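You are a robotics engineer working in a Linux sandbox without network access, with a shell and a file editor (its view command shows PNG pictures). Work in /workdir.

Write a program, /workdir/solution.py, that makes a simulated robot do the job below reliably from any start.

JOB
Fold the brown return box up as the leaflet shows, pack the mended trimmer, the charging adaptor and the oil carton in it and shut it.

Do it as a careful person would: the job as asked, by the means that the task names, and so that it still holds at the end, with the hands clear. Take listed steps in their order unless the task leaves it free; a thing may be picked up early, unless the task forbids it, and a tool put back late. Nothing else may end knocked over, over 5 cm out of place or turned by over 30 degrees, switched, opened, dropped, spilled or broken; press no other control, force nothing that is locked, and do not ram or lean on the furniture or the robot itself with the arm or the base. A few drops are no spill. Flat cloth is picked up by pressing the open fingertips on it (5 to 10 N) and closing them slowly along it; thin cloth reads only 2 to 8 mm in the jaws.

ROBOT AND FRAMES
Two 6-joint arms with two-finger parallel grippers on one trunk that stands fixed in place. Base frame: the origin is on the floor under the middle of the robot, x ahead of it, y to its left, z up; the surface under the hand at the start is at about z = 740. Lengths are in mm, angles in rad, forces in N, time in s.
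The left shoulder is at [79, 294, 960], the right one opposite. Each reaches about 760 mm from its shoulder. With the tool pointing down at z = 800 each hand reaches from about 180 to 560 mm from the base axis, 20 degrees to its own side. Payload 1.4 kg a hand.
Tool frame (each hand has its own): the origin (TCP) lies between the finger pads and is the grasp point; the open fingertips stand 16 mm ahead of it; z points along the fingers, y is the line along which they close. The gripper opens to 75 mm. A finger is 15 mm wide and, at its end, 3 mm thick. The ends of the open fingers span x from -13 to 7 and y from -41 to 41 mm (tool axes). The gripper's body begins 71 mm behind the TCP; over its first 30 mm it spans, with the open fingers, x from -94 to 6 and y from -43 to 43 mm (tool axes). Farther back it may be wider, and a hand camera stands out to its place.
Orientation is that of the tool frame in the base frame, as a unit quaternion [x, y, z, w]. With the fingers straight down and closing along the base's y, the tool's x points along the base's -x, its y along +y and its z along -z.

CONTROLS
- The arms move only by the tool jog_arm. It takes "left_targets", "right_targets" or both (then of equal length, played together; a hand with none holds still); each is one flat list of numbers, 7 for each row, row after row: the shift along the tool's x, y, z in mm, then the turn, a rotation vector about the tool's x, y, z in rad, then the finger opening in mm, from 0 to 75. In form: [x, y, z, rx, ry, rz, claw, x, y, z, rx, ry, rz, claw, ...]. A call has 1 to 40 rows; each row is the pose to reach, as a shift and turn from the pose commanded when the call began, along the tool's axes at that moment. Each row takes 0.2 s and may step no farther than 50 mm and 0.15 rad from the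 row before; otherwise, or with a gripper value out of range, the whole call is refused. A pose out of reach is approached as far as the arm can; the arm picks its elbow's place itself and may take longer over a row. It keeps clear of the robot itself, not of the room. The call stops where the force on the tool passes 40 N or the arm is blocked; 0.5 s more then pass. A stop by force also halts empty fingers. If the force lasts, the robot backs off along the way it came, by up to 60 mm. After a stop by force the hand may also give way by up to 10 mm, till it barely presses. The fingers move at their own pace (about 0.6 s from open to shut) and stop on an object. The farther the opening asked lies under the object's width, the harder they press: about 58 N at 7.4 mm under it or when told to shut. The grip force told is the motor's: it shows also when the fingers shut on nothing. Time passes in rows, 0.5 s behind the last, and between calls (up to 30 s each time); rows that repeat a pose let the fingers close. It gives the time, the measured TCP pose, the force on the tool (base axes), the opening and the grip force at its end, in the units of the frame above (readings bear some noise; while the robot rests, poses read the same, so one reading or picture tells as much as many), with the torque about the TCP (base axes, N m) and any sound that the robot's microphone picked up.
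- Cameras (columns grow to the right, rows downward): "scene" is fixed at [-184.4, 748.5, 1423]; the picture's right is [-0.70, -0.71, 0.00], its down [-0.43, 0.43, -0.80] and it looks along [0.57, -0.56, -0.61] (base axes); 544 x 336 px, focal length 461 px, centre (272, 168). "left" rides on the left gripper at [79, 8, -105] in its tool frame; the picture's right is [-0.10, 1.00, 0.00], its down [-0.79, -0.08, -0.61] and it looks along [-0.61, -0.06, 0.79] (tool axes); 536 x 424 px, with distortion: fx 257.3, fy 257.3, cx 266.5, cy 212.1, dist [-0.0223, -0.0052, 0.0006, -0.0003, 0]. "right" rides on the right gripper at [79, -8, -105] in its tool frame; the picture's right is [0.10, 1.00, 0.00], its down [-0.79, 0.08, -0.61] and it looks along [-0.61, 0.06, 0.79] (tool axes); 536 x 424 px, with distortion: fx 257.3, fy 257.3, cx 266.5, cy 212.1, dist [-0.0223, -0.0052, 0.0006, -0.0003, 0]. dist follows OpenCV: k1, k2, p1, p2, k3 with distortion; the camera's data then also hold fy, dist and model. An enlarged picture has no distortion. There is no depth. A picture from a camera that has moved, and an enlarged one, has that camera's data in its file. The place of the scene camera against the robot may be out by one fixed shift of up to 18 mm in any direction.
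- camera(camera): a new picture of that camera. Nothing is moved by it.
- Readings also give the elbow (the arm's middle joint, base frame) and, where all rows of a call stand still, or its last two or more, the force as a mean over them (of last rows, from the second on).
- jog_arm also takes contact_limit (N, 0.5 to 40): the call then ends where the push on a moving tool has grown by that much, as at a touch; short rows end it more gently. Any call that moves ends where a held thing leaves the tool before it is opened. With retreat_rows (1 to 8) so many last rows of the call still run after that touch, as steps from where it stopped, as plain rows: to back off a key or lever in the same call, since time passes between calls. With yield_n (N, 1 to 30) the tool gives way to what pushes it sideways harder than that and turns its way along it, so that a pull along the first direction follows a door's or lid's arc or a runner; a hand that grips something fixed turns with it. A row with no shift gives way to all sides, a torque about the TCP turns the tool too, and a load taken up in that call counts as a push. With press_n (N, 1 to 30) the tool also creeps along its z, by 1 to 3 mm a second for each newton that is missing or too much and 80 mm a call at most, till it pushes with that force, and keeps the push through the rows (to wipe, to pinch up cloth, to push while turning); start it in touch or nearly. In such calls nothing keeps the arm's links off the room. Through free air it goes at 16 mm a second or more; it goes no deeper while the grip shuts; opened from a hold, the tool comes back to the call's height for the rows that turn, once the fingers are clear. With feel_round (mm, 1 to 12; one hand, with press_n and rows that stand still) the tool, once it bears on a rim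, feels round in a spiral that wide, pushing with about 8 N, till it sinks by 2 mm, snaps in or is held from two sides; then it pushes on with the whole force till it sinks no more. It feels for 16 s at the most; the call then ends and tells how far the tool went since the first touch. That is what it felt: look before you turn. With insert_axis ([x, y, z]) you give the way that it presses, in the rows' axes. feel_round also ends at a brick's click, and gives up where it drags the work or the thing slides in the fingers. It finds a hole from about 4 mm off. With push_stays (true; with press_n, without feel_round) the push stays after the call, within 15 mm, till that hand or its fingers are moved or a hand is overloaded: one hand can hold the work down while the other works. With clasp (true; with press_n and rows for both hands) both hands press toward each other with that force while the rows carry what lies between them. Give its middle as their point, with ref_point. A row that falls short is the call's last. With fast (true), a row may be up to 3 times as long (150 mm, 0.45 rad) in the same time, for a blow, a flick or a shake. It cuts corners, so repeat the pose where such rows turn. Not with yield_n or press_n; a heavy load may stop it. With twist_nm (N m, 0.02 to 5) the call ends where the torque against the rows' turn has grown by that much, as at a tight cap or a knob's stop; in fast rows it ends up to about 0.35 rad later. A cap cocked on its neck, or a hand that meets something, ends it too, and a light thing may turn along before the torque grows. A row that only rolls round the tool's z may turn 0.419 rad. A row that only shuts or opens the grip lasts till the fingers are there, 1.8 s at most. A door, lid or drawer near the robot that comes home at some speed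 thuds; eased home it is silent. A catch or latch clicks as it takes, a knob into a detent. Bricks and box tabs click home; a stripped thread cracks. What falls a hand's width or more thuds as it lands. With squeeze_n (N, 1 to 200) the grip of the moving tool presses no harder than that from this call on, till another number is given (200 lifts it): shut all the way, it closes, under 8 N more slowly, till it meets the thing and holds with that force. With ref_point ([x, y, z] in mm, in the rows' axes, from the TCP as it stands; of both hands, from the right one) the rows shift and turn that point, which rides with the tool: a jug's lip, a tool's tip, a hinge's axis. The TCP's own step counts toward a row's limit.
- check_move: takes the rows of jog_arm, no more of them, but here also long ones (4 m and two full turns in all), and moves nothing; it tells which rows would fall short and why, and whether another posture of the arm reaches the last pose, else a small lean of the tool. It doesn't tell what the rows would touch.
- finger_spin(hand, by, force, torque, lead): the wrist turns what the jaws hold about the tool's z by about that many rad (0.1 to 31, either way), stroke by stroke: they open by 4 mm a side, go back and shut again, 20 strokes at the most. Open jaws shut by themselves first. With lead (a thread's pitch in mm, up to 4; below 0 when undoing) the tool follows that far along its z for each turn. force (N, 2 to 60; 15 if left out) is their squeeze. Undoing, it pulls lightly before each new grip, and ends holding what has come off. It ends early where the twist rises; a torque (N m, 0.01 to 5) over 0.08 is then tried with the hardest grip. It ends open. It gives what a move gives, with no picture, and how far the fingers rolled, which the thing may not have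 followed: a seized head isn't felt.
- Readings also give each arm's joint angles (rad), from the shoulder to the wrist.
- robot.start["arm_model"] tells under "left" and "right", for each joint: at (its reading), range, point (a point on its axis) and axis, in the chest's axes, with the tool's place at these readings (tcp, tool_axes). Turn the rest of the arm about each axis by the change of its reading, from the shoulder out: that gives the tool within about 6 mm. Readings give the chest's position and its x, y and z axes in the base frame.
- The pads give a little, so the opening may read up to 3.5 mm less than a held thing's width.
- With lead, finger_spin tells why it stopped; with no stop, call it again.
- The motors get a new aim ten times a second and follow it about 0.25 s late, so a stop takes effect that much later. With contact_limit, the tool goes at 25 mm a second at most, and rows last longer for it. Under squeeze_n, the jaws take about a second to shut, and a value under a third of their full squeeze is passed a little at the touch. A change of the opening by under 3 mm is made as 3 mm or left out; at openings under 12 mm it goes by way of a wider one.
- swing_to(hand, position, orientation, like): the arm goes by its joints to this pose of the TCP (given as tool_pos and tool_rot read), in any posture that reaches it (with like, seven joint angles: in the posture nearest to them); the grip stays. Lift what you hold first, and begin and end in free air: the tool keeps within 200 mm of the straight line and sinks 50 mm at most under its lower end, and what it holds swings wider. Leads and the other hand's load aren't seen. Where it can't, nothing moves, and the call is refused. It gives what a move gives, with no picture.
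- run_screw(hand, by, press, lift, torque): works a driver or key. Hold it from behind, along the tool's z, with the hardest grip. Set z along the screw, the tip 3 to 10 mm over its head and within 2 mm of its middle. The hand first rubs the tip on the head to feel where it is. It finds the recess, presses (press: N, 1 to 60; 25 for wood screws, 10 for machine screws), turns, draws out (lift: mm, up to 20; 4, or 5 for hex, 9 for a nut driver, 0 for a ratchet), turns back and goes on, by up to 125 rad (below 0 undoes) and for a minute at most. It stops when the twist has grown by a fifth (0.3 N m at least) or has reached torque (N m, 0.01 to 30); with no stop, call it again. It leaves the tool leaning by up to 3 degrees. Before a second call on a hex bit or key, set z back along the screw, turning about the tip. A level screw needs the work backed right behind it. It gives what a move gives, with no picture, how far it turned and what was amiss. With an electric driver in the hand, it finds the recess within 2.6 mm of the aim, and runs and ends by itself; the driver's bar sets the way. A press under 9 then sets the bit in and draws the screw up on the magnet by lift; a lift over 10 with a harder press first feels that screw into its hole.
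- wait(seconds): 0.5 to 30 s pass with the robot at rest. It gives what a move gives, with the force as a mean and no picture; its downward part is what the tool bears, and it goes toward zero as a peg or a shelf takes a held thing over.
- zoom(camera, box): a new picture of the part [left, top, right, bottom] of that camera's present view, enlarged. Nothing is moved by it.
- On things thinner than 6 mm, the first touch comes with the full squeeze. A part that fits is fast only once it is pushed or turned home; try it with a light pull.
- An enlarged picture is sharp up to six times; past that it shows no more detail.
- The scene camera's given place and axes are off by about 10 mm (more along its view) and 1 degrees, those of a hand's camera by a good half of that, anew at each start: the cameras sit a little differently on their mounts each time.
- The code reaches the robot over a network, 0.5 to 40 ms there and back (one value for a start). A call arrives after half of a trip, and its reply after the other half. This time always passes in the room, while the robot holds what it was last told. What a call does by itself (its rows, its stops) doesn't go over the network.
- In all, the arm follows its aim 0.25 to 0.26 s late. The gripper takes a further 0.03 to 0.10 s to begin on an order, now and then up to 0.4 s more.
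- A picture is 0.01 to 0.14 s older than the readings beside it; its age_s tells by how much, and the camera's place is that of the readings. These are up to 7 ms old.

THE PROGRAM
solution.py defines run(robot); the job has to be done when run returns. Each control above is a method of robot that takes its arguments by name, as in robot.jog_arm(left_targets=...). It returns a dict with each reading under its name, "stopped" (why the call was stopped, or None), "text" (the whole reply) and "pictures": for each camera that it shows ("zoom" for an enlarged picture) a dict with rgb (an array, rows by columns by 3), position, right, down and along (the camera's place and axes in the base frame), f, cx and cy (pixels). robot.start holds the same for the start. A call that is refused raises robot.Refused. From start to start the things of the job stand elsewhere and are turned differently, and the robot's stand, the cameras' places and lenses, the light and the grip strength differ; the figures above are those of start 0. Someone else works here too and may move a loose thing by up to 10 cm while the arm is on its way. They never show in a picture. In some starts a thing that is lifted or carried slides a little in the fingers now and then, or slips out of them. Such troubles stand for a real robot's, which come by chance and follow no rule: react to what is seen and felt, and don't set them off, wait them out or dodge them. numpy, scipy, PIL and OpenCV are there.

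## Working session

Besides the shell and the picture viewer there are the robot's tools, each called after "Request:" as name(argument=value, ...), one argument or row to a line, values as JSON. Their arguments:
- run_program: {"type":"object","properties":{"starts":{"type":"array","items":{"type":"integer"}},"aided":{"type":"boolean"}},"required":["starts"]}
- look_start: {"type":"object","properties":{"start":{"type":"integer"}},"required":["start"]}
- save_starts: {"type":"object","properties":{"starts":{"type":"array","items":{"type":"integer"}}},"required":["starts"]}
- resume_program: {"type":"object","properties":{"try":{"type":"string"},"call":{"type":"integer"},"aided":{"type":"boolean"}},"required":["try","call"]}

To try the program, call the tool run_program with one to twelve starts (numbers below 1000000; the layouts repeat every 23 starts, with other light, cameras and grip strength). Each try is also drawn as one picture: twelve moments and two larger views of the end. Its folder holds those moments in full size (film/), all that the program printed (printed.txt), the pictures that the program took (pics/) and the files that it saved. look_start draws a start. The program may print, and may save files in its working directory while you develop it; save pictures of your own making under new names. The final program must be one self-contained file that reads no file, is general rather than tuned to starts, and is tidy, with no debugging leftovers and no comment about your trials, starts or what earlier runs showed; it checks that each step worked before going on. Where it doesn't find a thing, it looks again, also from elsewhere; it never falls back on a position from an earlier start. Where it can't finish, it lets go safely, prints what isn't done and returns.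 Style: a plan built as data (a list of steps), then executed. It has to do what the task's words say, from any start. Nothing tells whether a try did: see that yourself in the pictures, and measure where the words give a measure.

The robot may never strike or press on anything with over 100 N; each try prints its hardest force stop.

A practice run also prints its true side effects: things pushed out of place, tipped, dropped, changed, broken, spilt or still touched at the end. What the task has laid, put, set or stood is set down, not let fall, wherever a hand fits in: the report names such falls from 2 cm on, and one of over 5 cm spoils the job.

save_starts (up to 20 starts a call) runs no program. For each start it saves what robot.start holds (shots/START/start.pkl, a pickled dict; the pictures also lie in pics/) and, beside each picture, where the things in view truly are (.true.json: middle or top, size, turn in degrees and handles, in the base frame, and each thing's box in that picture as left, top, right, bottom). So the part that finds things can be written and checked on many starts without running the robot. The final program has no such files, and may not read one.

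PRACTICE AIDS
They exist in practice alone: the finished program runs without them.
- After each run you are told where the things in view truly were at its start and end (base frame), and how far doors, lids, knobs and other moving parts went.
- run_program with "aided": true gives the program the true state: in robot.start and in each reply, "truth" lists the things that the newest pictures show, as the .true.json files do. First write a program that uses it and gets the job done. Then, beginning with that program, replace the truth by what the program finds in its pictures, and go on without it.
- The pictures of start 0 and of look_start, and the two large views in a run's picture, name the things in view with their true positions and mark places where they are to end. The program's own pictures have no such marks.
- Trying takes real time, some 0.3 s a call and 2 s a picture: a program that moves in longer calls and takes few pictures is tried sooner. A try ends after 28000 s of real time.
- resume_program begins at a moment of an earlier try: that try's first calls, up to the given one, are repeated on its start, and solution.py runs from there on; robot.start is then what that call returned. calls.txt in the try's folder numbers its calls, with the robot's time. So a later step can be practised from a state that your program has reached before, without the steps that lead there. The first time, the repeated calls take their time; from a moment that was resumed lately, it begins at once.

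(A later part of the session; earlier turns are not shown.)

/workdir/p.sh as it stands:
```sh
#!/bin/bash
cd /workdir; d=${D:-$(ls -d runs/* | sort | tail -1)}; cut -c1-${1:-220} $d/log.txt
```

```bash
cd /workdir; cat dev/cell.py; cat dev/debug.py; cat e17.py dev/e17.py 2>/dev/null
```

```text
from collections import namedtuple
from itertools import product
EU,EV=np.eye(3)[:2]
TIP=(1.5,0,16)
Way=namedtuple('Way','T w F at',defaults=(None,TIP))
class Trouble(Exception):
    pass
def frame(z,y):
    z=unit(z); y=unit(np.asarray(y,float)-z*(z@y)); return np.c_[np.cross(y,z),y,z]
def placed(p,R,at=TIP): return pose(np.asarray(p,float)-R@np.asarray(at,float),R)
def shifted(T,d): return pose(T[:3,3]+d,T[:3,:3])
def raised(way,z): return Way(shifted(way.T,UP*z),way.w,None,way.at)
def between(A,B,t):
    d=inv(A)@B; return A@pose(d[:3,3]*t,rv(Rot.from_matrix(d[:3,:3]).as_rotvec()*t))
def panel_grid(poly,pitch=11.):
    poly=np.array(poly,float); lo,hi=poly.min(0)+.5,poly.max(0)-.5
    q=np.stack(np.meshgrid(*[np.linspace(a,b,int((b-a)/pitch)+2) for a,b in zip(lo,hi)]),-1).reshape(-1,2)
    q=q[inside(poly,q)]; return np.c_[q,np.zeros(len(q))]
GRID={n:panel_grid(p[3]) for n,p in PANELS.items()}
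def card_points(angles,skip=()):
    X=np.concatenate([xf(T,GRID[n]) for n,T in panel_poses(angles).items() if n not in skip]); return X[X[:,2]>8]
BULK=np.array([[-80,36,-86,-8,36,-86,15],[-80,-36,-86,-8,-36,-86,15],[-80,0,-86,-8,0,-86,15],[82,-10,-118,82,10,-118,22]],float)
def bulk(T,w):
    B=np.r_[BULK,[[-4,k*(w/2+2),12,-55,k*(w/2+8),-46,3] for k in (1,-1)]]; return np.c_[xf(T,B[:,:3]),xf(T,B[:,3:6]),B[:,6]]
def point_gap(caps,X):
    if not len(X): return 99.
    a,d=caps[:,None,:3],caps[:,None,3:6]-caps[:,None,:3]; t=np.clip(((X-a)*d).sum(-1)/(d*d).sum(-1),0,1)
    return (np.linalg.norm(X-a-d*t[...,None],axis=-1)-caps[:,None,6]).min()
def arm_gap(a,b):
    a,b=a[...,:,None,:],b[...,None,:,:]
    return (segd(a[...,:3],a[...,3:6],b[...,:3],b[...,3:6])-a[...,6]-b[...,6]).min()
PARK={'left':[pose([290,400,930],rz(15)@DOWN),pose([200,520,960],rz(50)@DOWN)],'right':[pose([300,-290,930],DOWN),pose([200,-500,960],rz(-50)@DOWN)]}
JOINT_SIGN=np.array([1,1,1,1,-1,1])
Fit=namedtuple('Fit','score caps')
class Cell:
    def __init__(s,robot):
        s.robot=robot; s.r=robot.start; s.K=Tracker(); s.mount=dict(MOUNT); s.cast={}; s.mounted=set()
        s.cmd={h:s.read(h) for h in HANDS}; s.w={h:75. for h in HANDS}; s.angles={}; s.things=np.zeros((0,3))
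    def read(s,h): return pose(s.r[h+'_tool_pos'],Rot.from_quat(s.r[h+'_tool_rot']).as_matrix())
    def true(s,h): return s.K.true(h,s.read(h))
    def inbox(s,h): return inv(s.K.box())@s.true(h)
    def width(s,h): return s.r[h+'_width']
    def command(s,h,way):
        B=s.K.box(); T=s.K.read(h,B@way.T)
        return T if way.F is None else loaded(h,T,B[:3,:3]@way.F,way.at)
    def play(s,goals,step=40.,turn=.14,rest=0,**options):
        """goals: {hand: [(commanded pose, opening)]}"""
        rows={h:[] for h in goals}; last=dict(s.cmd)
        for k in range(max(map(len,goals.values()))):
            to={h:g[min(k,len(g)-1)] for h,g in goals.items()}; d=np.array([twist(inv(last[h])@to[h][0]) for h in to])
            n=int(max(np.linalg.norm(d[:,:3],axis=1).max()/step,np.radians(np.linalg.norm(d[:,3:],axis=1).max())/turn))+1
            for h,(T,w) in to.items():
                rows[h]+=[(between(last[h],T,(i+1)/n),w) for i in range(n)]; last[h]=T
        for h in rows: rows[h]+=rows[h][-1:]*rest
        for i in range(0,len(rows[h]),40):
            part={h:r[i:i+40] for h,r in rows.items()}
            for h in part:
                d=[(twist(inv(s.cmd[h])@T),w) for T,w in part[h]]
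                options[h+'_targets']=[float(x) for t,w in d for x in (*t[:3],*np.radians(t[3:]),np.clip(w,0,75))]
            s.r=s.robot.jog_arm(**options)
            for h in part: s.cmd[h],s.w[h]=part[h][-1]
            if s.r['stopped'] or 'out of reach' in s.r['text']:
                for h in (HANDS if s.r['stopped'] else part): s.cmd[h]=s.read(h)
                return False
        return True
    def move(s,h,*ways,**options): return s.play({h:[(s.command(h,w),w.w) for w in ways]},**options)
    def move_both(s,ways,**options): return s.play({h:[(s.command(h,w),w.w) for w in ways[h]] for h in ways},**options)
    def obstacles(s,skip=()): return np.r_[xf(s.K.box(),card_points(s.angles,skip)),s.things]
    def room(s,h,T,w,X):
        """the least spare room, in mm, of one arm at T (base frame), and its capsules"""
        q,reach,_=ik(h,T); caps=capsules(h,T,w); body=np.r_[bulk(T,w),caps]; high=np.r_[body[:4],caps[4:]]
        joints=np.degrees(np.minimum(q-LO,HI-q)[[0,1,3,4,5]].min())
        if min(joints,reach)<0: return min(joints*3,reach)-20,caps
        floor=(np.minimum(high[:,2],high[:,5])-high[:,6]).min()-TABLE
        return min(3*joints-15,reach-8,bodygap(h,T,w)-8,floor-6,point_gap(body,X)-6),caps
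    def rate(s,h,ways,X):
        B=s.K.box(); score,caps=99.,[]
        for way in ways:
            T=B@way.T; r,c=s.room(h,T,way.w,X); score=min(score,r); caps.append(c)
            if score<-15: break
            if way.F is not None:
                T=loaded(h,T,B[:3,:3]@way.F,way.at); score=min(score,3*margin(h,T)-9,bodygap(h,T,way.w)-12); caps.append(capsules(h,T,way.w))
        return Fit(score,np.array(caps))
    def ranked(s,options,X,enough=25.,keep=12):
        """options: (hand, ways, cost, note); the best by spare room less cost"""
        out=[]
        for o in sorted(options,key=lambda o:o[2]):
            if len(out)>=keep and enough-o[2]<=out[keep-1][0]: break
            f=s.rate(o[0],o[1],X)
            if f.score>-8: out.append((min(f.score,enough)-o[2],f,o)); out.sort(key=lambda e:-e[0])
        return out[:keep]
    def parks(s,h): return [(h,[Way(inv(s.K.box())@T,75)],3.*i,None) for i,T in enumerate(PARK[h])]
    def choose(s,work,helper=None,skip=(),keep=12):
        """the best pair of a working hand's way and the other hand's (parked if there is no helper)"""
        X=s.obstacles(); best=(-99,None,None); work=s.ranked(work,s.obstacles(skip),keep=keep)
        other={h:s.ranked([o for o in helper if o[0]==h] if helper else s.parks(h),X,keep=5*keep) for h in {OTHER[o[0]] for _,_,o in work}}
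        for value,f,o in work:
            for value2,f2,o2 in other[OTHER[o[0]]]:
                if min(f.score,f2.score,25)-o[2]-o2[2]<=best[0]: continue
                room=min(f.score,f2.score,arm_gap(f.caps[:,None],f2.caps[None])-10,25)
                if room>-8 and room-o[2]-o2[2]>best[0]: best=(room-o[2]-o2[2],o,o2); s.spare=room
        if best[1] is None: raise Trouble('the arms do not reach there')
        return best[1:]
    def swing(s,h,A,B,lift,n=10):
        dq=np.degrees(ik(h,B)[0]-ik(h,A)[0])*JOINT_SIGN; out=[]
        for t in np.arange(1,n+1)/n:
            T=bend(h,A,dq*t); z=A[2,3]*(1-t)+B[2,3]*t+lift*min(1,3*t,3*(1-t))
            out.append(shifted(T,UP*max(z-T[2,3],0)))
        return out[:-1]+[B]
    def travel(s,ways):
        """both hands through free air to these ways"""
        X=s.obstacles(); goal={h:s.command(h,w) for h,w in ways.items()}; a={h:s.cmd[h] for h in HANDS}; b={**a,**goal}; best=(-1e9,None)
        stages=[[b]]+[[{**a,h:b[h]},b] for h in HANDS]
        for h in HANDS:
            o=OTHER[h]; stages+=[[{**a,h:P},{h:P,o:b[o]},b] for P in PARK[h]]
        for lift,via in product((0,60,120),stages):
            path={h:[] for h in HANDS}
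            for p,q in zip([a]+via,via):
                far=max(np.abs(ik(h,p[h])[0]-ik(h,q[h])[0]).max() for h in HANDS); n=int(far/.11)+2
                for h in HANDS: path[h]+=s.swing(h,p[h],q[h],lift*(p[h] is not q[h]),n)
            rooms=[]
            for L,R in zip(path['left'],path['right']):
                (r1,c1),(r2,c2)=[s.room(h,T,75,X) for h,T in zip(HANDS,(L,R))]; rooms.append((r1,r2,arm_gap(c1,c2)-10))
            rooms=np.array(rooms); spare=(rooms-np.minimum(np.minimum(rooms[0],rooms[-1])-3,8)).min()
            if spare>best[0]: best=(spare,path)
            if spare>=0: break
        if best[0]<-12: raise Trouble('no free way for the arms')
        return s.play({h:[(T,ways[h].w if h in ways else s.w[h]) for T in best[1][h]] for h in HANDS},step=45,rest=1)
    def settle(s,h,way,within=1.,tries=3,axes=(1,1,1)):
        """moves there and takes out the arm's lag; returns the command's offset"""
        off=np.zeros(3); s.move(h,way,rest=1)
        for _ in range(tries):
            e=(xf(way.T,way.at)-xf(s.inbox(h),way.at))*axes
            if np.linalg.norm(e)<within: break
            off+=e; s.move(h,way._replace(T=shifted(way.T,off)),rest=1)
        return off
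    def picture(s,h): return s.robot.camera(camera=h)['pictures'][h]
    def hidden(s,h,view):
        m=hull_mask(view,[xf(inv(s.mount[h]),c) for c in hand_hulls(s.width(h))],5)
        o=OTHER[h]; T=inv(s.true(h)@s.mount[h]); To=s.true(o); hulls=[xf(T@To,c) for c in hand_hulls(s.width(o))]
        cube=np.array(list(product((-.8,.8),repeat=3)))
        hulls+=[xf(T,np.r_[c[:3]+cube*c[6],c[3:6]+cube*c[6]]) for c in capsules(o,To,s.width(o))[6:]]
        return m|hull_mask(view,hulls,10)
    def view(s,h):
        view=View(s.picture(h),s.cast.get(h)); s.cast.setdefault(h,view.cast)
        if h not in s.mounted and s.width(h)>70:
            M,quality,_=fit_mount(view,MOUNT[h],75)
            if quality>.85: s.mount[h]=M; s.mounted.add(h)
        view.mask=s.hidden(h,view); return view
    def look(s,h,free=None):
        view=s.view(h); C,J,S=s.K.predict(h,s.read(h),s.mount[h]); R=np.clip(2*np.sqrt(np.trace(S[:3,:3])),6,30)
        C,angles,info=fit_box(view,C,s.angles,view.mask,free,radii=[x for x in (30,22,16,10,6,3,2.5) if x<=R*1.3],S=S)
        ok=info['good']>max(15,.45*info['seen']); s.last=(view,C,angles,info)
        if ok: s.K.update(J,S,info['x'][:6],info['cov'][:6,:6]); s.angles=angles
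        return ok
    def locate(s,h,free=None):
        """finds the box again after it may have slid"""
        for mm,deg in ((3,.7),(10,2.5),(20,5)):
            s.K.loosen(mm,deg)
            if s.look(h,free): return
        raise Trouble('the box is not where it was')
    def back_off(s,h,lift=60):
        T=s.read(h); w=min(s.width(h)+20,75); s.play({h:[(T,w),(shifted(T,UP*lift),w)]},step=20)
import pickle,threading,os,_thread,sys,time
from PIL import Image
_LOG=open('log.txt','w',buffering=1); _print=print
def print(*a): _print(*a,file=_LOG)
np.set_printoptions(precision=1,suppress=True,linewidth=200)
def watchdog(sec):
    def bark(): print('WATCHDOG'); _thread.interrupt_main()
    for t in (threading.Timer(sec,bark),threading.Timer(sec+20,lambda:os._exit(1))): t.daemon=True; t.start()
SHORT={'left side':'near','right side':'far','left front ear':'near front ear','right front ear':'far front ear','left back ear':'near back ear','right back ear':'far back ear',
       'front wall':'front','wall top':'top','inner wall':'inner','back wall':'back','lid':'lid','lid flap':'flap','left lid wing':'near wing','right lid wing':'far wing'}
def abbr(k): return ''.join(w[0] for w in k.split()) if ' ' in k else k
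USE_TRUTH=True
class Dev(Cell):
    tb=None; verbose=False; npic=0
    def picture(s,h):
        r=s.robot.camera(camera=h); s.truth(r); s.npic+=1; return r['pictures'][h]
    def truth(s,r):
        s.seen={}
        if 'truth' not in r: return
        t=r['truth']; t=t['things'] if isinstance(t,dict) else t
        s.T={x['name'].replace('brown return box','').strip():x for x in t}
        s.seen={SHORT.get(k,k):x['now'] for k,x in s.T.items() if 'now' in x}; s.tb=s.T.get('',s.tb)
        if USE_TRUTH: s.angles.update(s.seen)
    def tell(s):
        b=s.tb; return (f"box {b['centre'][0]:.0f},{b['centre'][1]:.0f},{b['centre'][2]-740:.0f} y{b['yaw']:.0f} t{b['tilt']} " if b else '')+s.changed()
    def changed(s):
        old=s.__dict__.setdefault('told',{}); new={k:a for k,a in s.seen.items() if abs(a-old.get(k,0))>1.5}; old.update(new)
        return ' '.join(f'{abbr(k)}={a:.0f}' for k,a in new.items())
    def peek(s,cam='scene',note=''):
        s.picture(cam); print('  PEEK',note,'t%.0f'%s.r['time'],s.tell())
    def look(s,h,free=None):
        ok=Cell.look(s,h,free); i=s.last[3]
        if s.verbose or not ok: print('  look',h[0],'ok' if ok else 'BAD',i['good'],i['seen'],'est',s.K.x[:3],'|',s.tell())
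        return ok
    def play(s,goals,**k):
        ok=Cell.play(s,goals,**k); bad=[l for l in s.r['text'].split('\n') if 'ound' in l or 'lick' in l or 'hud' in l or 'reach' in l]
        if not ok or bad: print('  STOP' if not ok else '  NOTE','t%.0f'%s.r['time'],s.r['stopped'],bad)
        return ok
    def show(s,h,note='',at=TIP):
        m=s.inbox(h); print('   ',note,h[0],'tip',xf(m,at).round(),'F',(s.K.box()[:3,:3].T@s.r[h+'_contact_force']).round(),'w',s.width(h),'g',round(s.r[h+'_finger_force']))
    def choose(s,*a,**k):
        t=time.time(); o=Cell.choose(s,*a,**k); print('  plan',o[0][0],o[0][3],'|',o[1][3],'spare %.0f'%s.spare,'%.1fs'%(time.time()-t)); return o
    def mark(s,name):
        s.r=s.robot.wait(seconds=.5); d={k:v for k,v in s.__dict__.items() if k not in('robot','r','K','last')}; d['K']=s.K.__dict__
        pickle.dump(d,open(f'state_{name}.pkl','wb')); print('MARK',name,'%.1f'%s.r['time'])
    def snap(s,name):
        view,C,angles,info=s.last; Image.fromarray(draw(view,C,angles,view.mask,info,1)).save(f'fit_{name}.png')
def begin(robot,limit=1200):
    watchdog(limit); c=Dev(robot)
    if 'STATE' in globals():
        d=pickle.loads(STATE); c.K.__dict__.update(d.pop('K')); c.__dict__.update(d); return c
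    c.peek(); b=c.tb; c.K.set_box(pose([*b['centre'][:2],740],rz(b['yaw'])),3,1); Bi=rz(-b['yaw'])
    c.travel({'left':Way(pose([-20,90,170],Bi@rz(-20)@DOWN),75),'right':Way(pose([-30,-190,170],Bi@rx(15)@rz(35)@DOWN),75)})
    c.look('left'); c.look('right'); print('mounted',c.mounted); return c
def draw(view,C,angles,mask=None,info=None,sc=2):
    im=np.clip(view.rgb*130/np.percentile(view.lum,85),0,255).astype(np.uint8); im=cv2.resize(im,None,fx=sc,fy=sc,interpolation=cv2.INTER_CUBIC)
    if mask is not None:
        cs,_=cv2.findContours(cv2.resize(mask,None,fx=sc,fy=sc),cv2.RETR_LIST,cv2.CHAIN_APPROX_NONE); cv2.drawContours(im,cs,-1,(80,80,255),1)
    X,T=edge_points(angles,np.zeros(len(EDGES))); side=np.sign(((C[:3,3]-X)*T[:,:3,2]).sum(1)); X,_=edge_points(angles,side)
    c=xf(inv(C),X); vis=(c[:,2]>20)&~hits(panel_poses(angles),C[:3,3],X,EDGES[:,0]); p=view.project(c[vis])
    for a in p[view.within(p,0)]: cv2.circle(im,tuple(np.round((a+.5)*sc-.5).astype(int)),1,(0,255,255),-1)
    if info and 'pts' in info:
        for a,w,r in zip(*info['pts']):
            if w<=0 or abs(r)>1.2: cv2.circle(im,tuple(np.round((a+.5)*sc-.5).astype(int)),1,(255,0,0),-1)
    return im
def run(robot):
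    c=begin(robot); lift_hem(c); c.mark('lifted'); crease_hem(c); c.mark('hem'); raise_wall(c); c.mark('front')
```

Request:
resume_program(
  try="036_start13",
  call=337,
  aided=true,
)

```text
start 13: the program ran to its end; ended at 631 s after 90 calls; force stops 0; side effects: none; picture: runs/037_start13/film.png
truly, at the start (base frame, mm): brown return box middle [415.0, 76.0, 741.0], turned -4.0 degrees; mended trimmer middle [373.0, -177.0, 752.0], turned -173.0 degrees; brown return box inside top [415.0, 77.0, 743.0], turned -4.0 degrees; charging adaptor middle [474.0, -297.0, 752.0], turned 2.0 degrees; oil carton middle [589.0, -210.0, 752.0], turned 174.0 degrees; brown return box left side middle [288.0, 85.0, 741.0], turned to 0.0 degrees (shut 90.0, open 0.0); brown return box left back ear middle [296.0, 196.0, 741.0], turned to 0.0 degrees (shut 90.0, open 0.0); brown return box left front ear middle [280.0, -28.0, 741.0], turned to -0.0 degrees (shut 90.0, open 0.0); brown return box back wall middle [423.0, 188.0, 741.0], turned to -0.0 degrees (shut 90.0, open 0.0); brown return box front wall middle [407.0, -36.0, 741.0], turned to -0.0 degrees (shut 90.0, open 0.0); brown return box wall top middle [405.0, -65.0, 741.0], turned to -0.0 degrees (shut 90.0, open 0.0); brown return box inner wall middle [403.0, -93.0, 741.0], turned to -0.0 degrees (shut 90.0, open 0.0); brown return box right side middle [542.0, 67.0, 741.0], turned to 0.0 degrees (shut 90.0, open 0.0); brown return box left lid wing middle [314.0, 306.0, 741.0], turned to 0.0 degrees (shut 90.0, open 0.0); brown return box lid middle [430.0, 294.0, 741.0], turned to 0.0 degrees (shut 90.0, open 0.0); brown return box right back ear middle [549.0, 178.0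, 741.0], turned to 0.0 degrees (shut 90.0, open 0.0)
truly, at the end (base frame, mm): brown return box middle [404.0, 141.0, 741.0], turned -2.0 degrees; mended trimmer middle [373.0, -177.0, 752.0], turned -173.0 degrees; brown return box inside top [404.0, 142.0, 743.0], turned -2.0 degrees; charging adaptor middle [474.0, -297.0, 752.0], turned 2.0 degrees; oil carton middle [589.0, -210.0, 752.0], turned 174.0 degrees; brown return box inner wall middle [398.0, -7.0, 770.0], turned to 76.8 degrees (shut 90.0, open 0.0); brown return box front wall middle [399.0, 29.0, 743.0], turned to 3.3 degrees (shut 90.0, open 0.0); brown return box wall top middle [398.0, 0.0, 745.0], turned to 1.3 degrees (shut 90.0, open 0.0); brown return box left front ear middle [323.0, 58.0, 772.0], turned to 84.6 degrees (shut 90.0, open 0.0); brown return box right front ear middle [477.0, 53.0, 772.0], turned to 86.1 degrees (shut 90.0, open 0.0); brown return box left back ear middle [329.0, 230.0, 772.0], turned to 84.2 degrees (shut 90.0, open 0.0); brown return box right back ear middle [485.0, 224.0, 772.0], turned to 83.5 degrees (shut 90.0, open 0.0); brown return box left side middle [298.0, 145.0, 767.0], turned to 79.8 degrees (shut 90.0, open 0.0); brown return box back wall middle [408.0, 253.0, 741.0], turned to 0.0 degrees (shut 90.0, open 0.0); brown return box right side middle [509.0, 137.0, 767.0], turned to 79.8 degrees (shut 90.0, open 0.0); brown return box lid middle [412.0, 360.0, 741.0], turned to -0.0 degrees (shut 90.0, open 0.0)
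truly, parts that move: brown return box left side turns from 90 (shut) to 0 (open) degrees: 0 at the start, 0 to 87.3 on the way, 79.8 at the end; brown return box left back ear turns from 90 (shut) to 0 (open) degrees: 0 at the start, -0.7 to 146.4 on the way, 84.2 at the end; brown return box left front ear turns from 90 (shut) to 0 (open) degrees: -0 at the start, -0.7 to 146.8 on the way, 84.6 at the end; brown return box back wall turns from 90 (shut) to 0 (open) degrees: -0 at the start, -0.2 to 0.1 on the way, 0 at the end; brown return box front wall turns from 90 (shut) to 0 (open) degrees: -0 at the start, -0.2 to 8.4 on the way, 3.3 at the end; brown return box wall top turns from 90 (shut) to 0 (open) degrees: -0 at the start, -4 to 13.6 on the way, 1.3 at the end; brown return box inner wall turns from 90 (shut) to 0 (open) degrees: -0 at the start, -0 to 143.1 on the way, 76.8 at the end; brown return box right side turns from 90 (shut) to 0 (open) degrees: 0 at the start, 0 to 87.4 on the way, 79.8 at the end
```

```bash
cd /workdir; ./p.sh 170; ls runs/037_start13/pics | wc -l
```

```text
  plan left (-20, -1, 12, 44.0) | None spare 3 0.7s
  SET inner 0.2 box 401,113,2 y-1 t0 nfe=85 ffe=86 near=80 far=80 nbe=85 fbe=84
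    shut l tip [ -23. -147.   -1.] F [ 2. -3. 15.] w 45.0 g 9
  PEEK roll 44 w 43.1 grip 8.6 t562 box 401,112,1 y-1 t0 inner=34 top=10
  SET inner 14.5 box 400,120,2 y-1 t0 inner=15 top=-0
MARK lifted 566.0
  plan right (0, 1, 0) | ((0, 25), 0, 20) spare 24 1.4s
    want [-204.    6.] r tip [   2. -204.    8.] F [ 0. -1.  0.] w 0.0 g 42
  PEEK  t576 box 400,120,1 y-1 t0 
    want [-184.    5.] r tip [  -0. -190.    5.] F [-2. -5.  2.] w 0.0 g 42
  PEEK  t578 box 400,120,1 y-1 t0 inner=12
    want [-176.4   17.8] r tip [  -0. -189.   11.] F [-2. -6.  1.] w 0.0 g 42
  PEEK  t579 box 400,120,1 y-1 t0 inner=16
    want [-171.6   26.3] r tip [  -0. -186.   18.] F [ 1. -6. -0.] w 0.0 g 41
  PEEK  t580 box 400,120,1 y-1 t0 inner=21 top=4
    want [-164.9   33.2] r tip [  -0. -183.   22.] F [-2. -6. -1.] w 0.0 g 41
  PEEK  t581 box 400,121,1 y-1 t0 inner=25 top=6
    want [-156.5   38.1] r tip [  -0. -177.   30.] F [  0. -10.   1.] w 0.0 g 41
  PEEK  t582 box 400,122,1 y-1 t0 inner=32 top=9
    want [-147.2   40.7] r tip [  -0. -163.   33.] F [-4. -7.  2.] w 0.0 g 41
  PEEK  t583 box 400,124,1 y-1 t0 inner=42 top=13 front=2
    want [-137.5   40.8] r tip [  -0. -151.   35.] F [-0. -7.  2.] w 0.0 g 42
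  PEEK  t584 box 400,124,1 y-1 t0 inner=47 front=7
    want [-128.2   38.4] r tip [  -1. -147.   29.] F [-1. -7.  2.] w 0.0 g 41
  PEEK  t585 box 400,124,1 y-1 t0 inner=49
    want [-119.7   33.6] r tip [  -3. -142.   20.] F [-2. -7.  4.] w 0.0 g 42
  PEEK  t586 box 400,124,1 y-1 t0 inner=56
    want [-112.8   26.9] r tip [  -4. -141.   11.] F [-1. -6.  3.] w 0.0 g 41
  PEEK  t587 box 400,124,1 y-1 t0 inner=66 front=5
    want [-107.9   18.5] r tip [  -5. -140.    3.] F [ 1. -7.  6.] w 0.0 g 42
  PEEK  t588 box 400,124,1 y-1 t0 inner=78 top=10 front=-0
    want [-105.3    9.2] r tip [  -6. -142.   -1.] F [ 0. -7. 14.] w 0.0 g 42
  PEEK  t589 box 400,124,1 y-1 t0 inner=83
  PEEK  t594 box 400,124,1 y-1 t0 
  PEEK SET t599 box 400,124,1 y-1 t0 inner=46 top=1 front=3
MARK hem 600.2
  plan right (0, 1, 0) | ((0, 45), 60, 0) spare 10 1.6s
    want [-155.   24.] r tip [  -1. -167.   27.] F [-0. -6.  5.] w 22.3 g 2
  PEEK  t610 box 400,124,1 y-1 t0 inner=23 top=-3 front=0
    want [-136.4   26.4] r tip [  -1. -155.   27.] F [ -3. -12.   4.] w 22.6 g 3
  PEEK  t612 box 402,133,1 y-1 t0 
    want [-127.5   36.8] r tip [  -1. -153.   27.] F [ -1. -12.   3.] w 22.7 g 4
  PEEK  t613 box 402,134,1 y-2 t0 
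    want [-116.7   44.4] r tip [  -1. -146.   35.] F [ -1. -12.   5.] w 22.6 g 4
  PEEK  t614 box 403,138,1 y-2 t0 inner=31
    want [-104.8   48.9] r tip [  -1. -136.   43.] F [ -2. -16.  11.] w 22.7 g 3
  PEEK  t615 box 404,141,1 y-2 t0 inner=41 top=-1
    want [-92.7  50.9] r tip [ -1. -99.  47.] F [-4. -7.  4.] w 25.3 g 1
  PEEK  t616 box 404,141,1 y-2 t0 inner=82 top=8 front=5
    want [-80.7  49.9] r tip [ -0. -90.  45.] F [-5. -7.  4.] w 25.3 g 1
  PEEK  t617 box 404,141,1 y-2 t0 inner=101
    want [-69.6  46.2] r tip [ -0. -81.  37.] F [-3. -8.  4.] w 25.3 g 1
  PEEK  t618 box 404,141,1 y-2 t0 inner=126
    want [-66.  42.] r tip [ -0. -79.  28.] F [-2. -4.  3.] w 25.2 g 1
  PEEK  t619 box 404,141,1 y-2 t0 inner=130 front=-0
    want [-68.  35.] r tip [ -0. -80.  21.] F [-5. -5.  4.] w 22.3 g 0
  PEEK  t620 box 404,141,1 y-2 t0 inner=133
    want [-71.  28.] r tip [  0. -81.  16.] F [-4. -4.  4.] w 19.1 g 4
  PEEK  t622 box 404,141,1 y-2 t0 inner=143 top=6
    want [-75.  24.] r tip [ -0. -84.  21.] F [-5. -5.  5.] w 14.6 g 9
  PEEK  t622 box 404,141,1 y-2 t0 inner=138 top=3
    pinch r tip [ -0. -96.  33.] F [ 0. -3. 11.] w 5.8 g 35
  PEEK  t625 box 404,141,1 y-2 t0 inner=117 top=0
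  PEEK  t630 box 404,141,1 y-2 t0 inner=77 front=3
  PEEK  t630 box 404,141,1 y-2 t0 
MARK front 630.6
72
```

View /workdir/runs/037_start13/film.png

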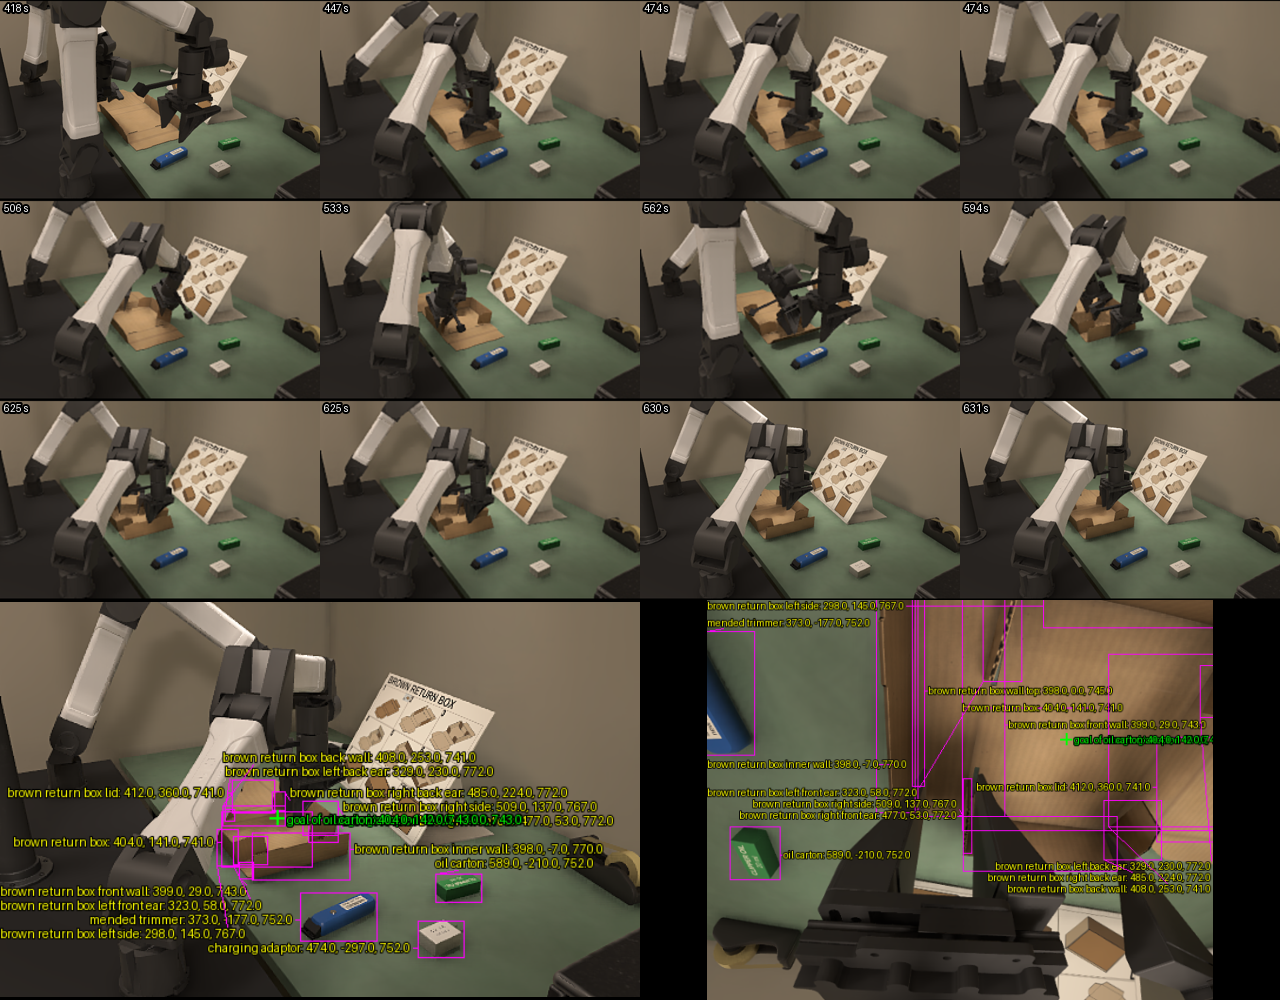

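```bash
cd /workdir; ls runs/037_start13/pics | grep png | tr '\n' ' '; tail -n 95 runs/037_start13/calls.txt | cut -c1-110 | head -60 | tail -45
```

```text
382_left.png 384_left.png 390_left.png 394_left.png 399_right.png 402_right.png 404_right.png 406_right.png 408_right.png 410_right.png 412_right.png 414_right.png 416_right.png 418_right.png 420_right.png 422_right.png 424_right.png 426_right.png 429_right.png 433_right.png 438_right.png 441_right.png 443_right.png 445_right.png 447_right.png 449_right.png 451_right.png 453_right.png 455_right.png 457_right.png 459_right.png 461_right.png 463_right.png 466_right.png 471_right.png 472_scene.png 348 563.7 s jog_arm
349 564.8 s jog_arm
350 564.8 s camera
351 566.0 s wait
352 570.1 s jog_arm
353 571.2 s jog_arm
354 573.9 s jog_arm
355 574.0 s camera
356 574.8 s jog_arm
357 576.4 s jog_arm
358 576.4 s camera
359 577.7 s jog_arm
360 577.7 s camera
361 578.9 s jog_arm
362 578.9 s camera
363 579.9 s jog_arm
364 579.9 s camera
365 580.8 s jog_arm
366 580.9 s camera
367 581.8 s jog_arm
368 581.8 s camera
369 582.8 s jog_arm
370 582.8 s camera
371 583.8 s jog_arm
372 583.9 s camera
373 584.8 s jog_arm
374 584.9 s camera
375 585.8 s jog_arm
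376 585.8 s camera
377 586.8 s jog_arm
378 586.8 s camera
379 587.9 s jog_arm
380 588.0 s camera
381 589.1 s jog_arm
382 589.1 s camera
383 593.7 s wait
384 593.7 s camera
385 596.7 s jog_arm
386 598.0 s jog_arm
387 599.1 s jog_arm
388 599.1 s camera
389 600.2 s wait
390 604.5 s jog_arm
391 605.6 s jog_arm
392 608.0 s jog_arm
```

```bash
cd /workdir; cat dev/kin.py; cat dev/track.py
```

```text
import numpy as np
from scipy.spatial.transform import Rotation as Rot
def unit(v):
    v=np.asarray(v,float); return v/np.linalg.norm(v)
def pose(p,R):
    T=np.eye(4);T[:3,:3]=R;T[:3,3]=p;return T
def rv(v): return Rot.from_rotvec(v).as_matrix()
def rz(d): return rv([0,0,np.radians(d)])
def ry(d): return rv([0,np.radians(d),0])
def rx(d): return rv([np.radians(d),0,0])
def inv(T):
    return pose(-T[:3,:3].T@T[:3,3],T[:3,:3].T)
DOWN=np.diag([-1.,1,-1])
UP=np.array([0,0,1.])
BASE={'left':np.array([60.,300,960]),'right':np.array([60.,-300,960])}
LO=np.array([-2.58,-1.536,0.035,-1.536,0.035,-2.059]);HI=np.array([2.58,2.059,3.054,1.536,3.107,2.059])
def ik(h,T):
    """returns q (yaw ccw, shoulder, elbow, pitch, yaw5, roll), stretch margin mm, points"""
    R=T[:3,:3]; W=T[:3,3]+R@[-44,0,-166.3]-BASE[h]
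    a=np.arctan2(W[1],W[0]); er=np.array([np.cos(a),np.sin(a),0]); n=np.array([-er[1],er[0],0])
    z=R[:,2]; zp=z-n*(z@n); l4=unit(zp)
    P=W-74*l4; r=P@er-20; hgt=P[2]; d=np.hypot(r,hgt)
    L1,L2=264.,252.3
    c=np.clip((L1*L1+d*d-L2*L2)/(2*L1*d),-1,1)
    up=np.arctan2(hgt,r)+np.arccos(c)
    E=np.array([L1*np.cos(up),L1*np.sin(up)])
    fa=np.arctan2(hgt-E[1],r-E[0])-0.2402
    p4=np.arctan2(l4[2],l4@er)
    if p4>np.pi/2: p4-=2*np.pi
    q2=np.pi/2-up; q3=up-fa; q4=fa-p4
    q5=np.pi/2+np.arcsin(np.clip(z@n,-1,1))
    ax5=np.cross(l4,n)*-1
    x0=ax5*np.sign(ax5@np.cross(n,l4))
    q6=np.arctan2(np.cross(x0,R[:,0])@z,x0@R[:,0])
    pts=dict(E=BASE[h]+er*(20+E[0])+UP*E[1],P=BASE[h]+P,W=BASE[h]+W,ax5=x0)
    return np.array([a,q2,q3,q4,q5,q6]),L1+L2-d,pts
def margin(h,T):
    q,m,_=ik(h,T)
    return min(np.degrees(np.min(np.minimum(q-LO,HI-q)[[0,1,3,4,5]])),m)
CAPS=[((2,3),[0,2,12,-8,10,-50,3]),((2,3),[-2,28,-55,-99,19,-52,3]),((0,1),[-98,59,-74,5,62,-74,3]),((0,),[-46,0,-100,-43,0,-186,30]),((0,),[99,0,-129,-20,0,-118,4]),
((4,),[-4,0,-14,74,0,4,30]),((4,),[-18,-7,-39,70,0,-25,31]),((5,),[-4,-4,9,-2,6,10,44]),((5,),[-25,0,0,-35,7,-240,31]),((6,),[5,0,0,0,0,-264,47])]
def capsules(h,T,w):
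    q,m,p=ik(h,T); n=np.array([-np.sin(q[0]),np.cos(q[0]),0])
    l4=unit(p['W']-p['P']); F4=pose(p['W'],np.c_[-p['ax5'],n,l4])
    f=unit(p['P']-p['E']); F3=pose(p['P'],np.c_[np.cross(n,f),n,f])
    S=BASE[h]+20*np.array([n[1],-n[0],0]); u=unit(p['E']-S); F2=pose(p['E'],np.c_[np.cross(n,u),n,u])
    Ts=T.copy();Ts[:3,1]*=-1
    Fa=T.copy();Fa[:3,3]+=T[:3,1]*w/2; Fb=Ts.copy();Fb[:3,3]+=Ts[:3,1]*w/2
    F=[T,Ts,Fa,Fb,F4,F3,F2]
    return np.array([np.r_[F[f][:3,:3]@c[:3]+F[f][:3,3],F[f][:3,:3]@c[3:6]+F[f][:3,3],c[6]] for fs,c in CAPS for f in fs])
def segd(p,q,r,s):
    d1=q-p;d2=s-r;w=p-r;a=(d1*d1).sum(-1)+1e-9;e=(d2*d2).sum(-1)+1e-9;f=(d2*w).sum(-1);c=(d1*w).sum(-1);b=(d1*d2).sum(-1)
    t=np.clip((b*f-c*e)/(a*e-b*b+1e-6),0,1);u=np.clip((b*t+f)/e,0,1);t=np.clip((b*u-c)/a,0,1)
    return np.linalg.norm(w+d1*t[...,None]-d2*u[...,None],axis=-1)
def gap(Tl,wl,Tr,wr):
    a=capsules('left',Tl,wl)[:,None];b=capsules('right',Tr,wr)[None]
    return (segd(a[...,:3],a[...,3:6],b[...,:3],b[...,3:6])-a[...,6]-b[...,6]).min()
def bodygap(h,T,w):
    c=capsules(h,T,w)[:-2]; t=np.linspace(0,1,6)[:,None,None]; p=c[:,:3]*(1-t)+c[:,3:6]*t
    d=np.stack([p[...,0]-163,np.maximum(p[...,2]-888,780-p[...,2]),np.abs(p[...,1])-434],-1)
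    d=np.linalg.norm(np.maximum(d,0),axis=-1)+np.minimum(d.max(-1),0)
    d2=np.sqrt((p[...,0]-60)**2+(np.abs(p[...,1])-300)**2+np.maximum(p[...,2]-980,0)**2)-61
    return (np.minimum(d,d2)-c[:,6]).min()
def joint_axes(h,T):
    """a point on, and the direction of, each joint's axis for the tool at T"""
    q,_,p=ik(h,T); n=np.array([-np.sin(q[0]),np.cos(q[0]),0]); S=BASE[h]+20*np.array([n[1],-n[0],0])
    return np.array([BASE[h],S,p['E'],p['P'],p['W'],p['W']]),np.array([UP,n,n,n,p['ax5'],T[:3,2]])
def bend(h,T,dq):
    """the tool's pose when the joints stand dq (degrees) off their readings"""
    pts,axes=joint_axes(h,T)
    for c,a,d in list(zip(pts,axes,dq))[::-1]:
        R=rv(a*np.radians(d)); T=pose(c-R@c,R)@T
    return T
def gravity_load(h,T):
    pts,axes=joint_axes(h,T); S,E,Pw=pts[1:4]
    masses=[(1,1.5,(S+E)/2),(2,1.,(E+Pw)/2),(3,.45,(Pw+pts[4])/2),(4,.4,pts[4]),(5,.8,T[:3,:3]@[-35,0,-95]+T[:3,3])]
    return np.array([sum(m*np.cross(c-pts[j],-UP)@axes[j] for k,m,c in masses if k>=j)/100 for j in range(6)])
STIFFNESS=np.array([80.,80,80,10,10,10])
def loaded(h,T,F,point=(0,0,16)):
    """the command at which the soft arm stands at T and pushes with F"""
    pts,axes=joint_axes(h,T); p=T[:3,:3]@point+T[:3,3]
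    return bend(h,T,np.degrees((np.cross(p-pts,F)*axes).sum(1)/1000/STIFFNESS))
HANDS=('left','right')
OTHER={'left':'right','right':'left'}
def twist(T): return np.r_[T[:3,3],np.degrees(Rot.from_matrix(T[:3,:3]).as_rotvec())]
class Tracker:
    """Kalman filter over the box's place and each arm's error (joint offsets, shift, local rest)."""
    LOCAL=np.array([1.5,1.5,1.2,.5,.5,.35])
    ARM=np.r_[.7,1,1,3,2,3,6,6,5,LOCAL]
    AT={'left':3,'right':18}
    def __init__(s):
        s.x=np.zeros(33); s.P=np.diag(np.r_[30,30,5,s.ARM,s.ARM]**2); s.last={}; s._ref={}
    def box(s,x=None):
        x=s.x if x is None else x; return pose([x[0],x[1],TABLE],rz(x[2]))
    def set_box(s,B,mm,deg):
        s.x[:3]=B[0,3],B[1,3],np.degrees(np.arctan2(B[1,0],B[0,0])); s.P[:3]=0; s.P[:,:3]=0; s.loosen(mm,deg)
    def loosen(s,mm,deg): s.P[:3,:3]+=np.diag([mm,mm,deg])**2
    def true(s,h,T,x=None):
        a=(s.x if x is None else x)[s.AT[h]:][:15]; key=(h,a[:6].tobytes())
        if key not in s._ref:
            ref=pose([380,100 if h=='left' else -100,790],DOWN); s._ref[key]=bend(h,ref,a[:6])[:3,3]-ref[:3,3]
        T=bend(h,T,a[:6])
        return pose(T[:3,3]-s._ref[key]+a[6:9]+a[9:12],rv(np.radians(a[12:15]))@T[:3,:3])
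    def read(s,h,want):
        T=want
        for _ in range(3):
            t=s.true(h,T); T=pose(T[:3,3]+want[:3,3]-t[:3,3],want[:3,:3]@t[:3,:3].T@T[:3,:3])
        return T
    def travel(s,h,T):
        if h in s.last:
            d=twist(inv(s.last[h])@T); k=np.exp(-np.hypot(np.hypot(np.linalg.norm(d[:3])/250,np.linalg.norm(d[3:])/70),.08))
            i=slice(s.AT[h]+9,s.AT[h]+15); s.x[i]*=k; s.P[i]*=k; s.P[:,i]*=k; s.P[i,i]+=np.diag(s.LOCAL**2*(1-k*k))
        s.last[h]=T
    def predict(s,h,T,M):
        s.travel(h,T)
        def cam(x): return inv(s.box(x))@s.true(h,T,x)@M
        C=cam(s.x); J=np.zeros((6,33))
        for i in (0,1,2,*range(s.AT[h],s.AT[h]+15)): J[:,i]=twist(inv(C)@cam(s.x+np.eye(33)[i]*.05))/.05
        return C,J,J@s.P@J.T
    def update(s,J,S,step,cov):
        K=s.P@J.T@np.linalg.inv(S); s.x=s.x+K@step; s.P=s.P-K@(S-cov)@K.T; s._ref={}
```

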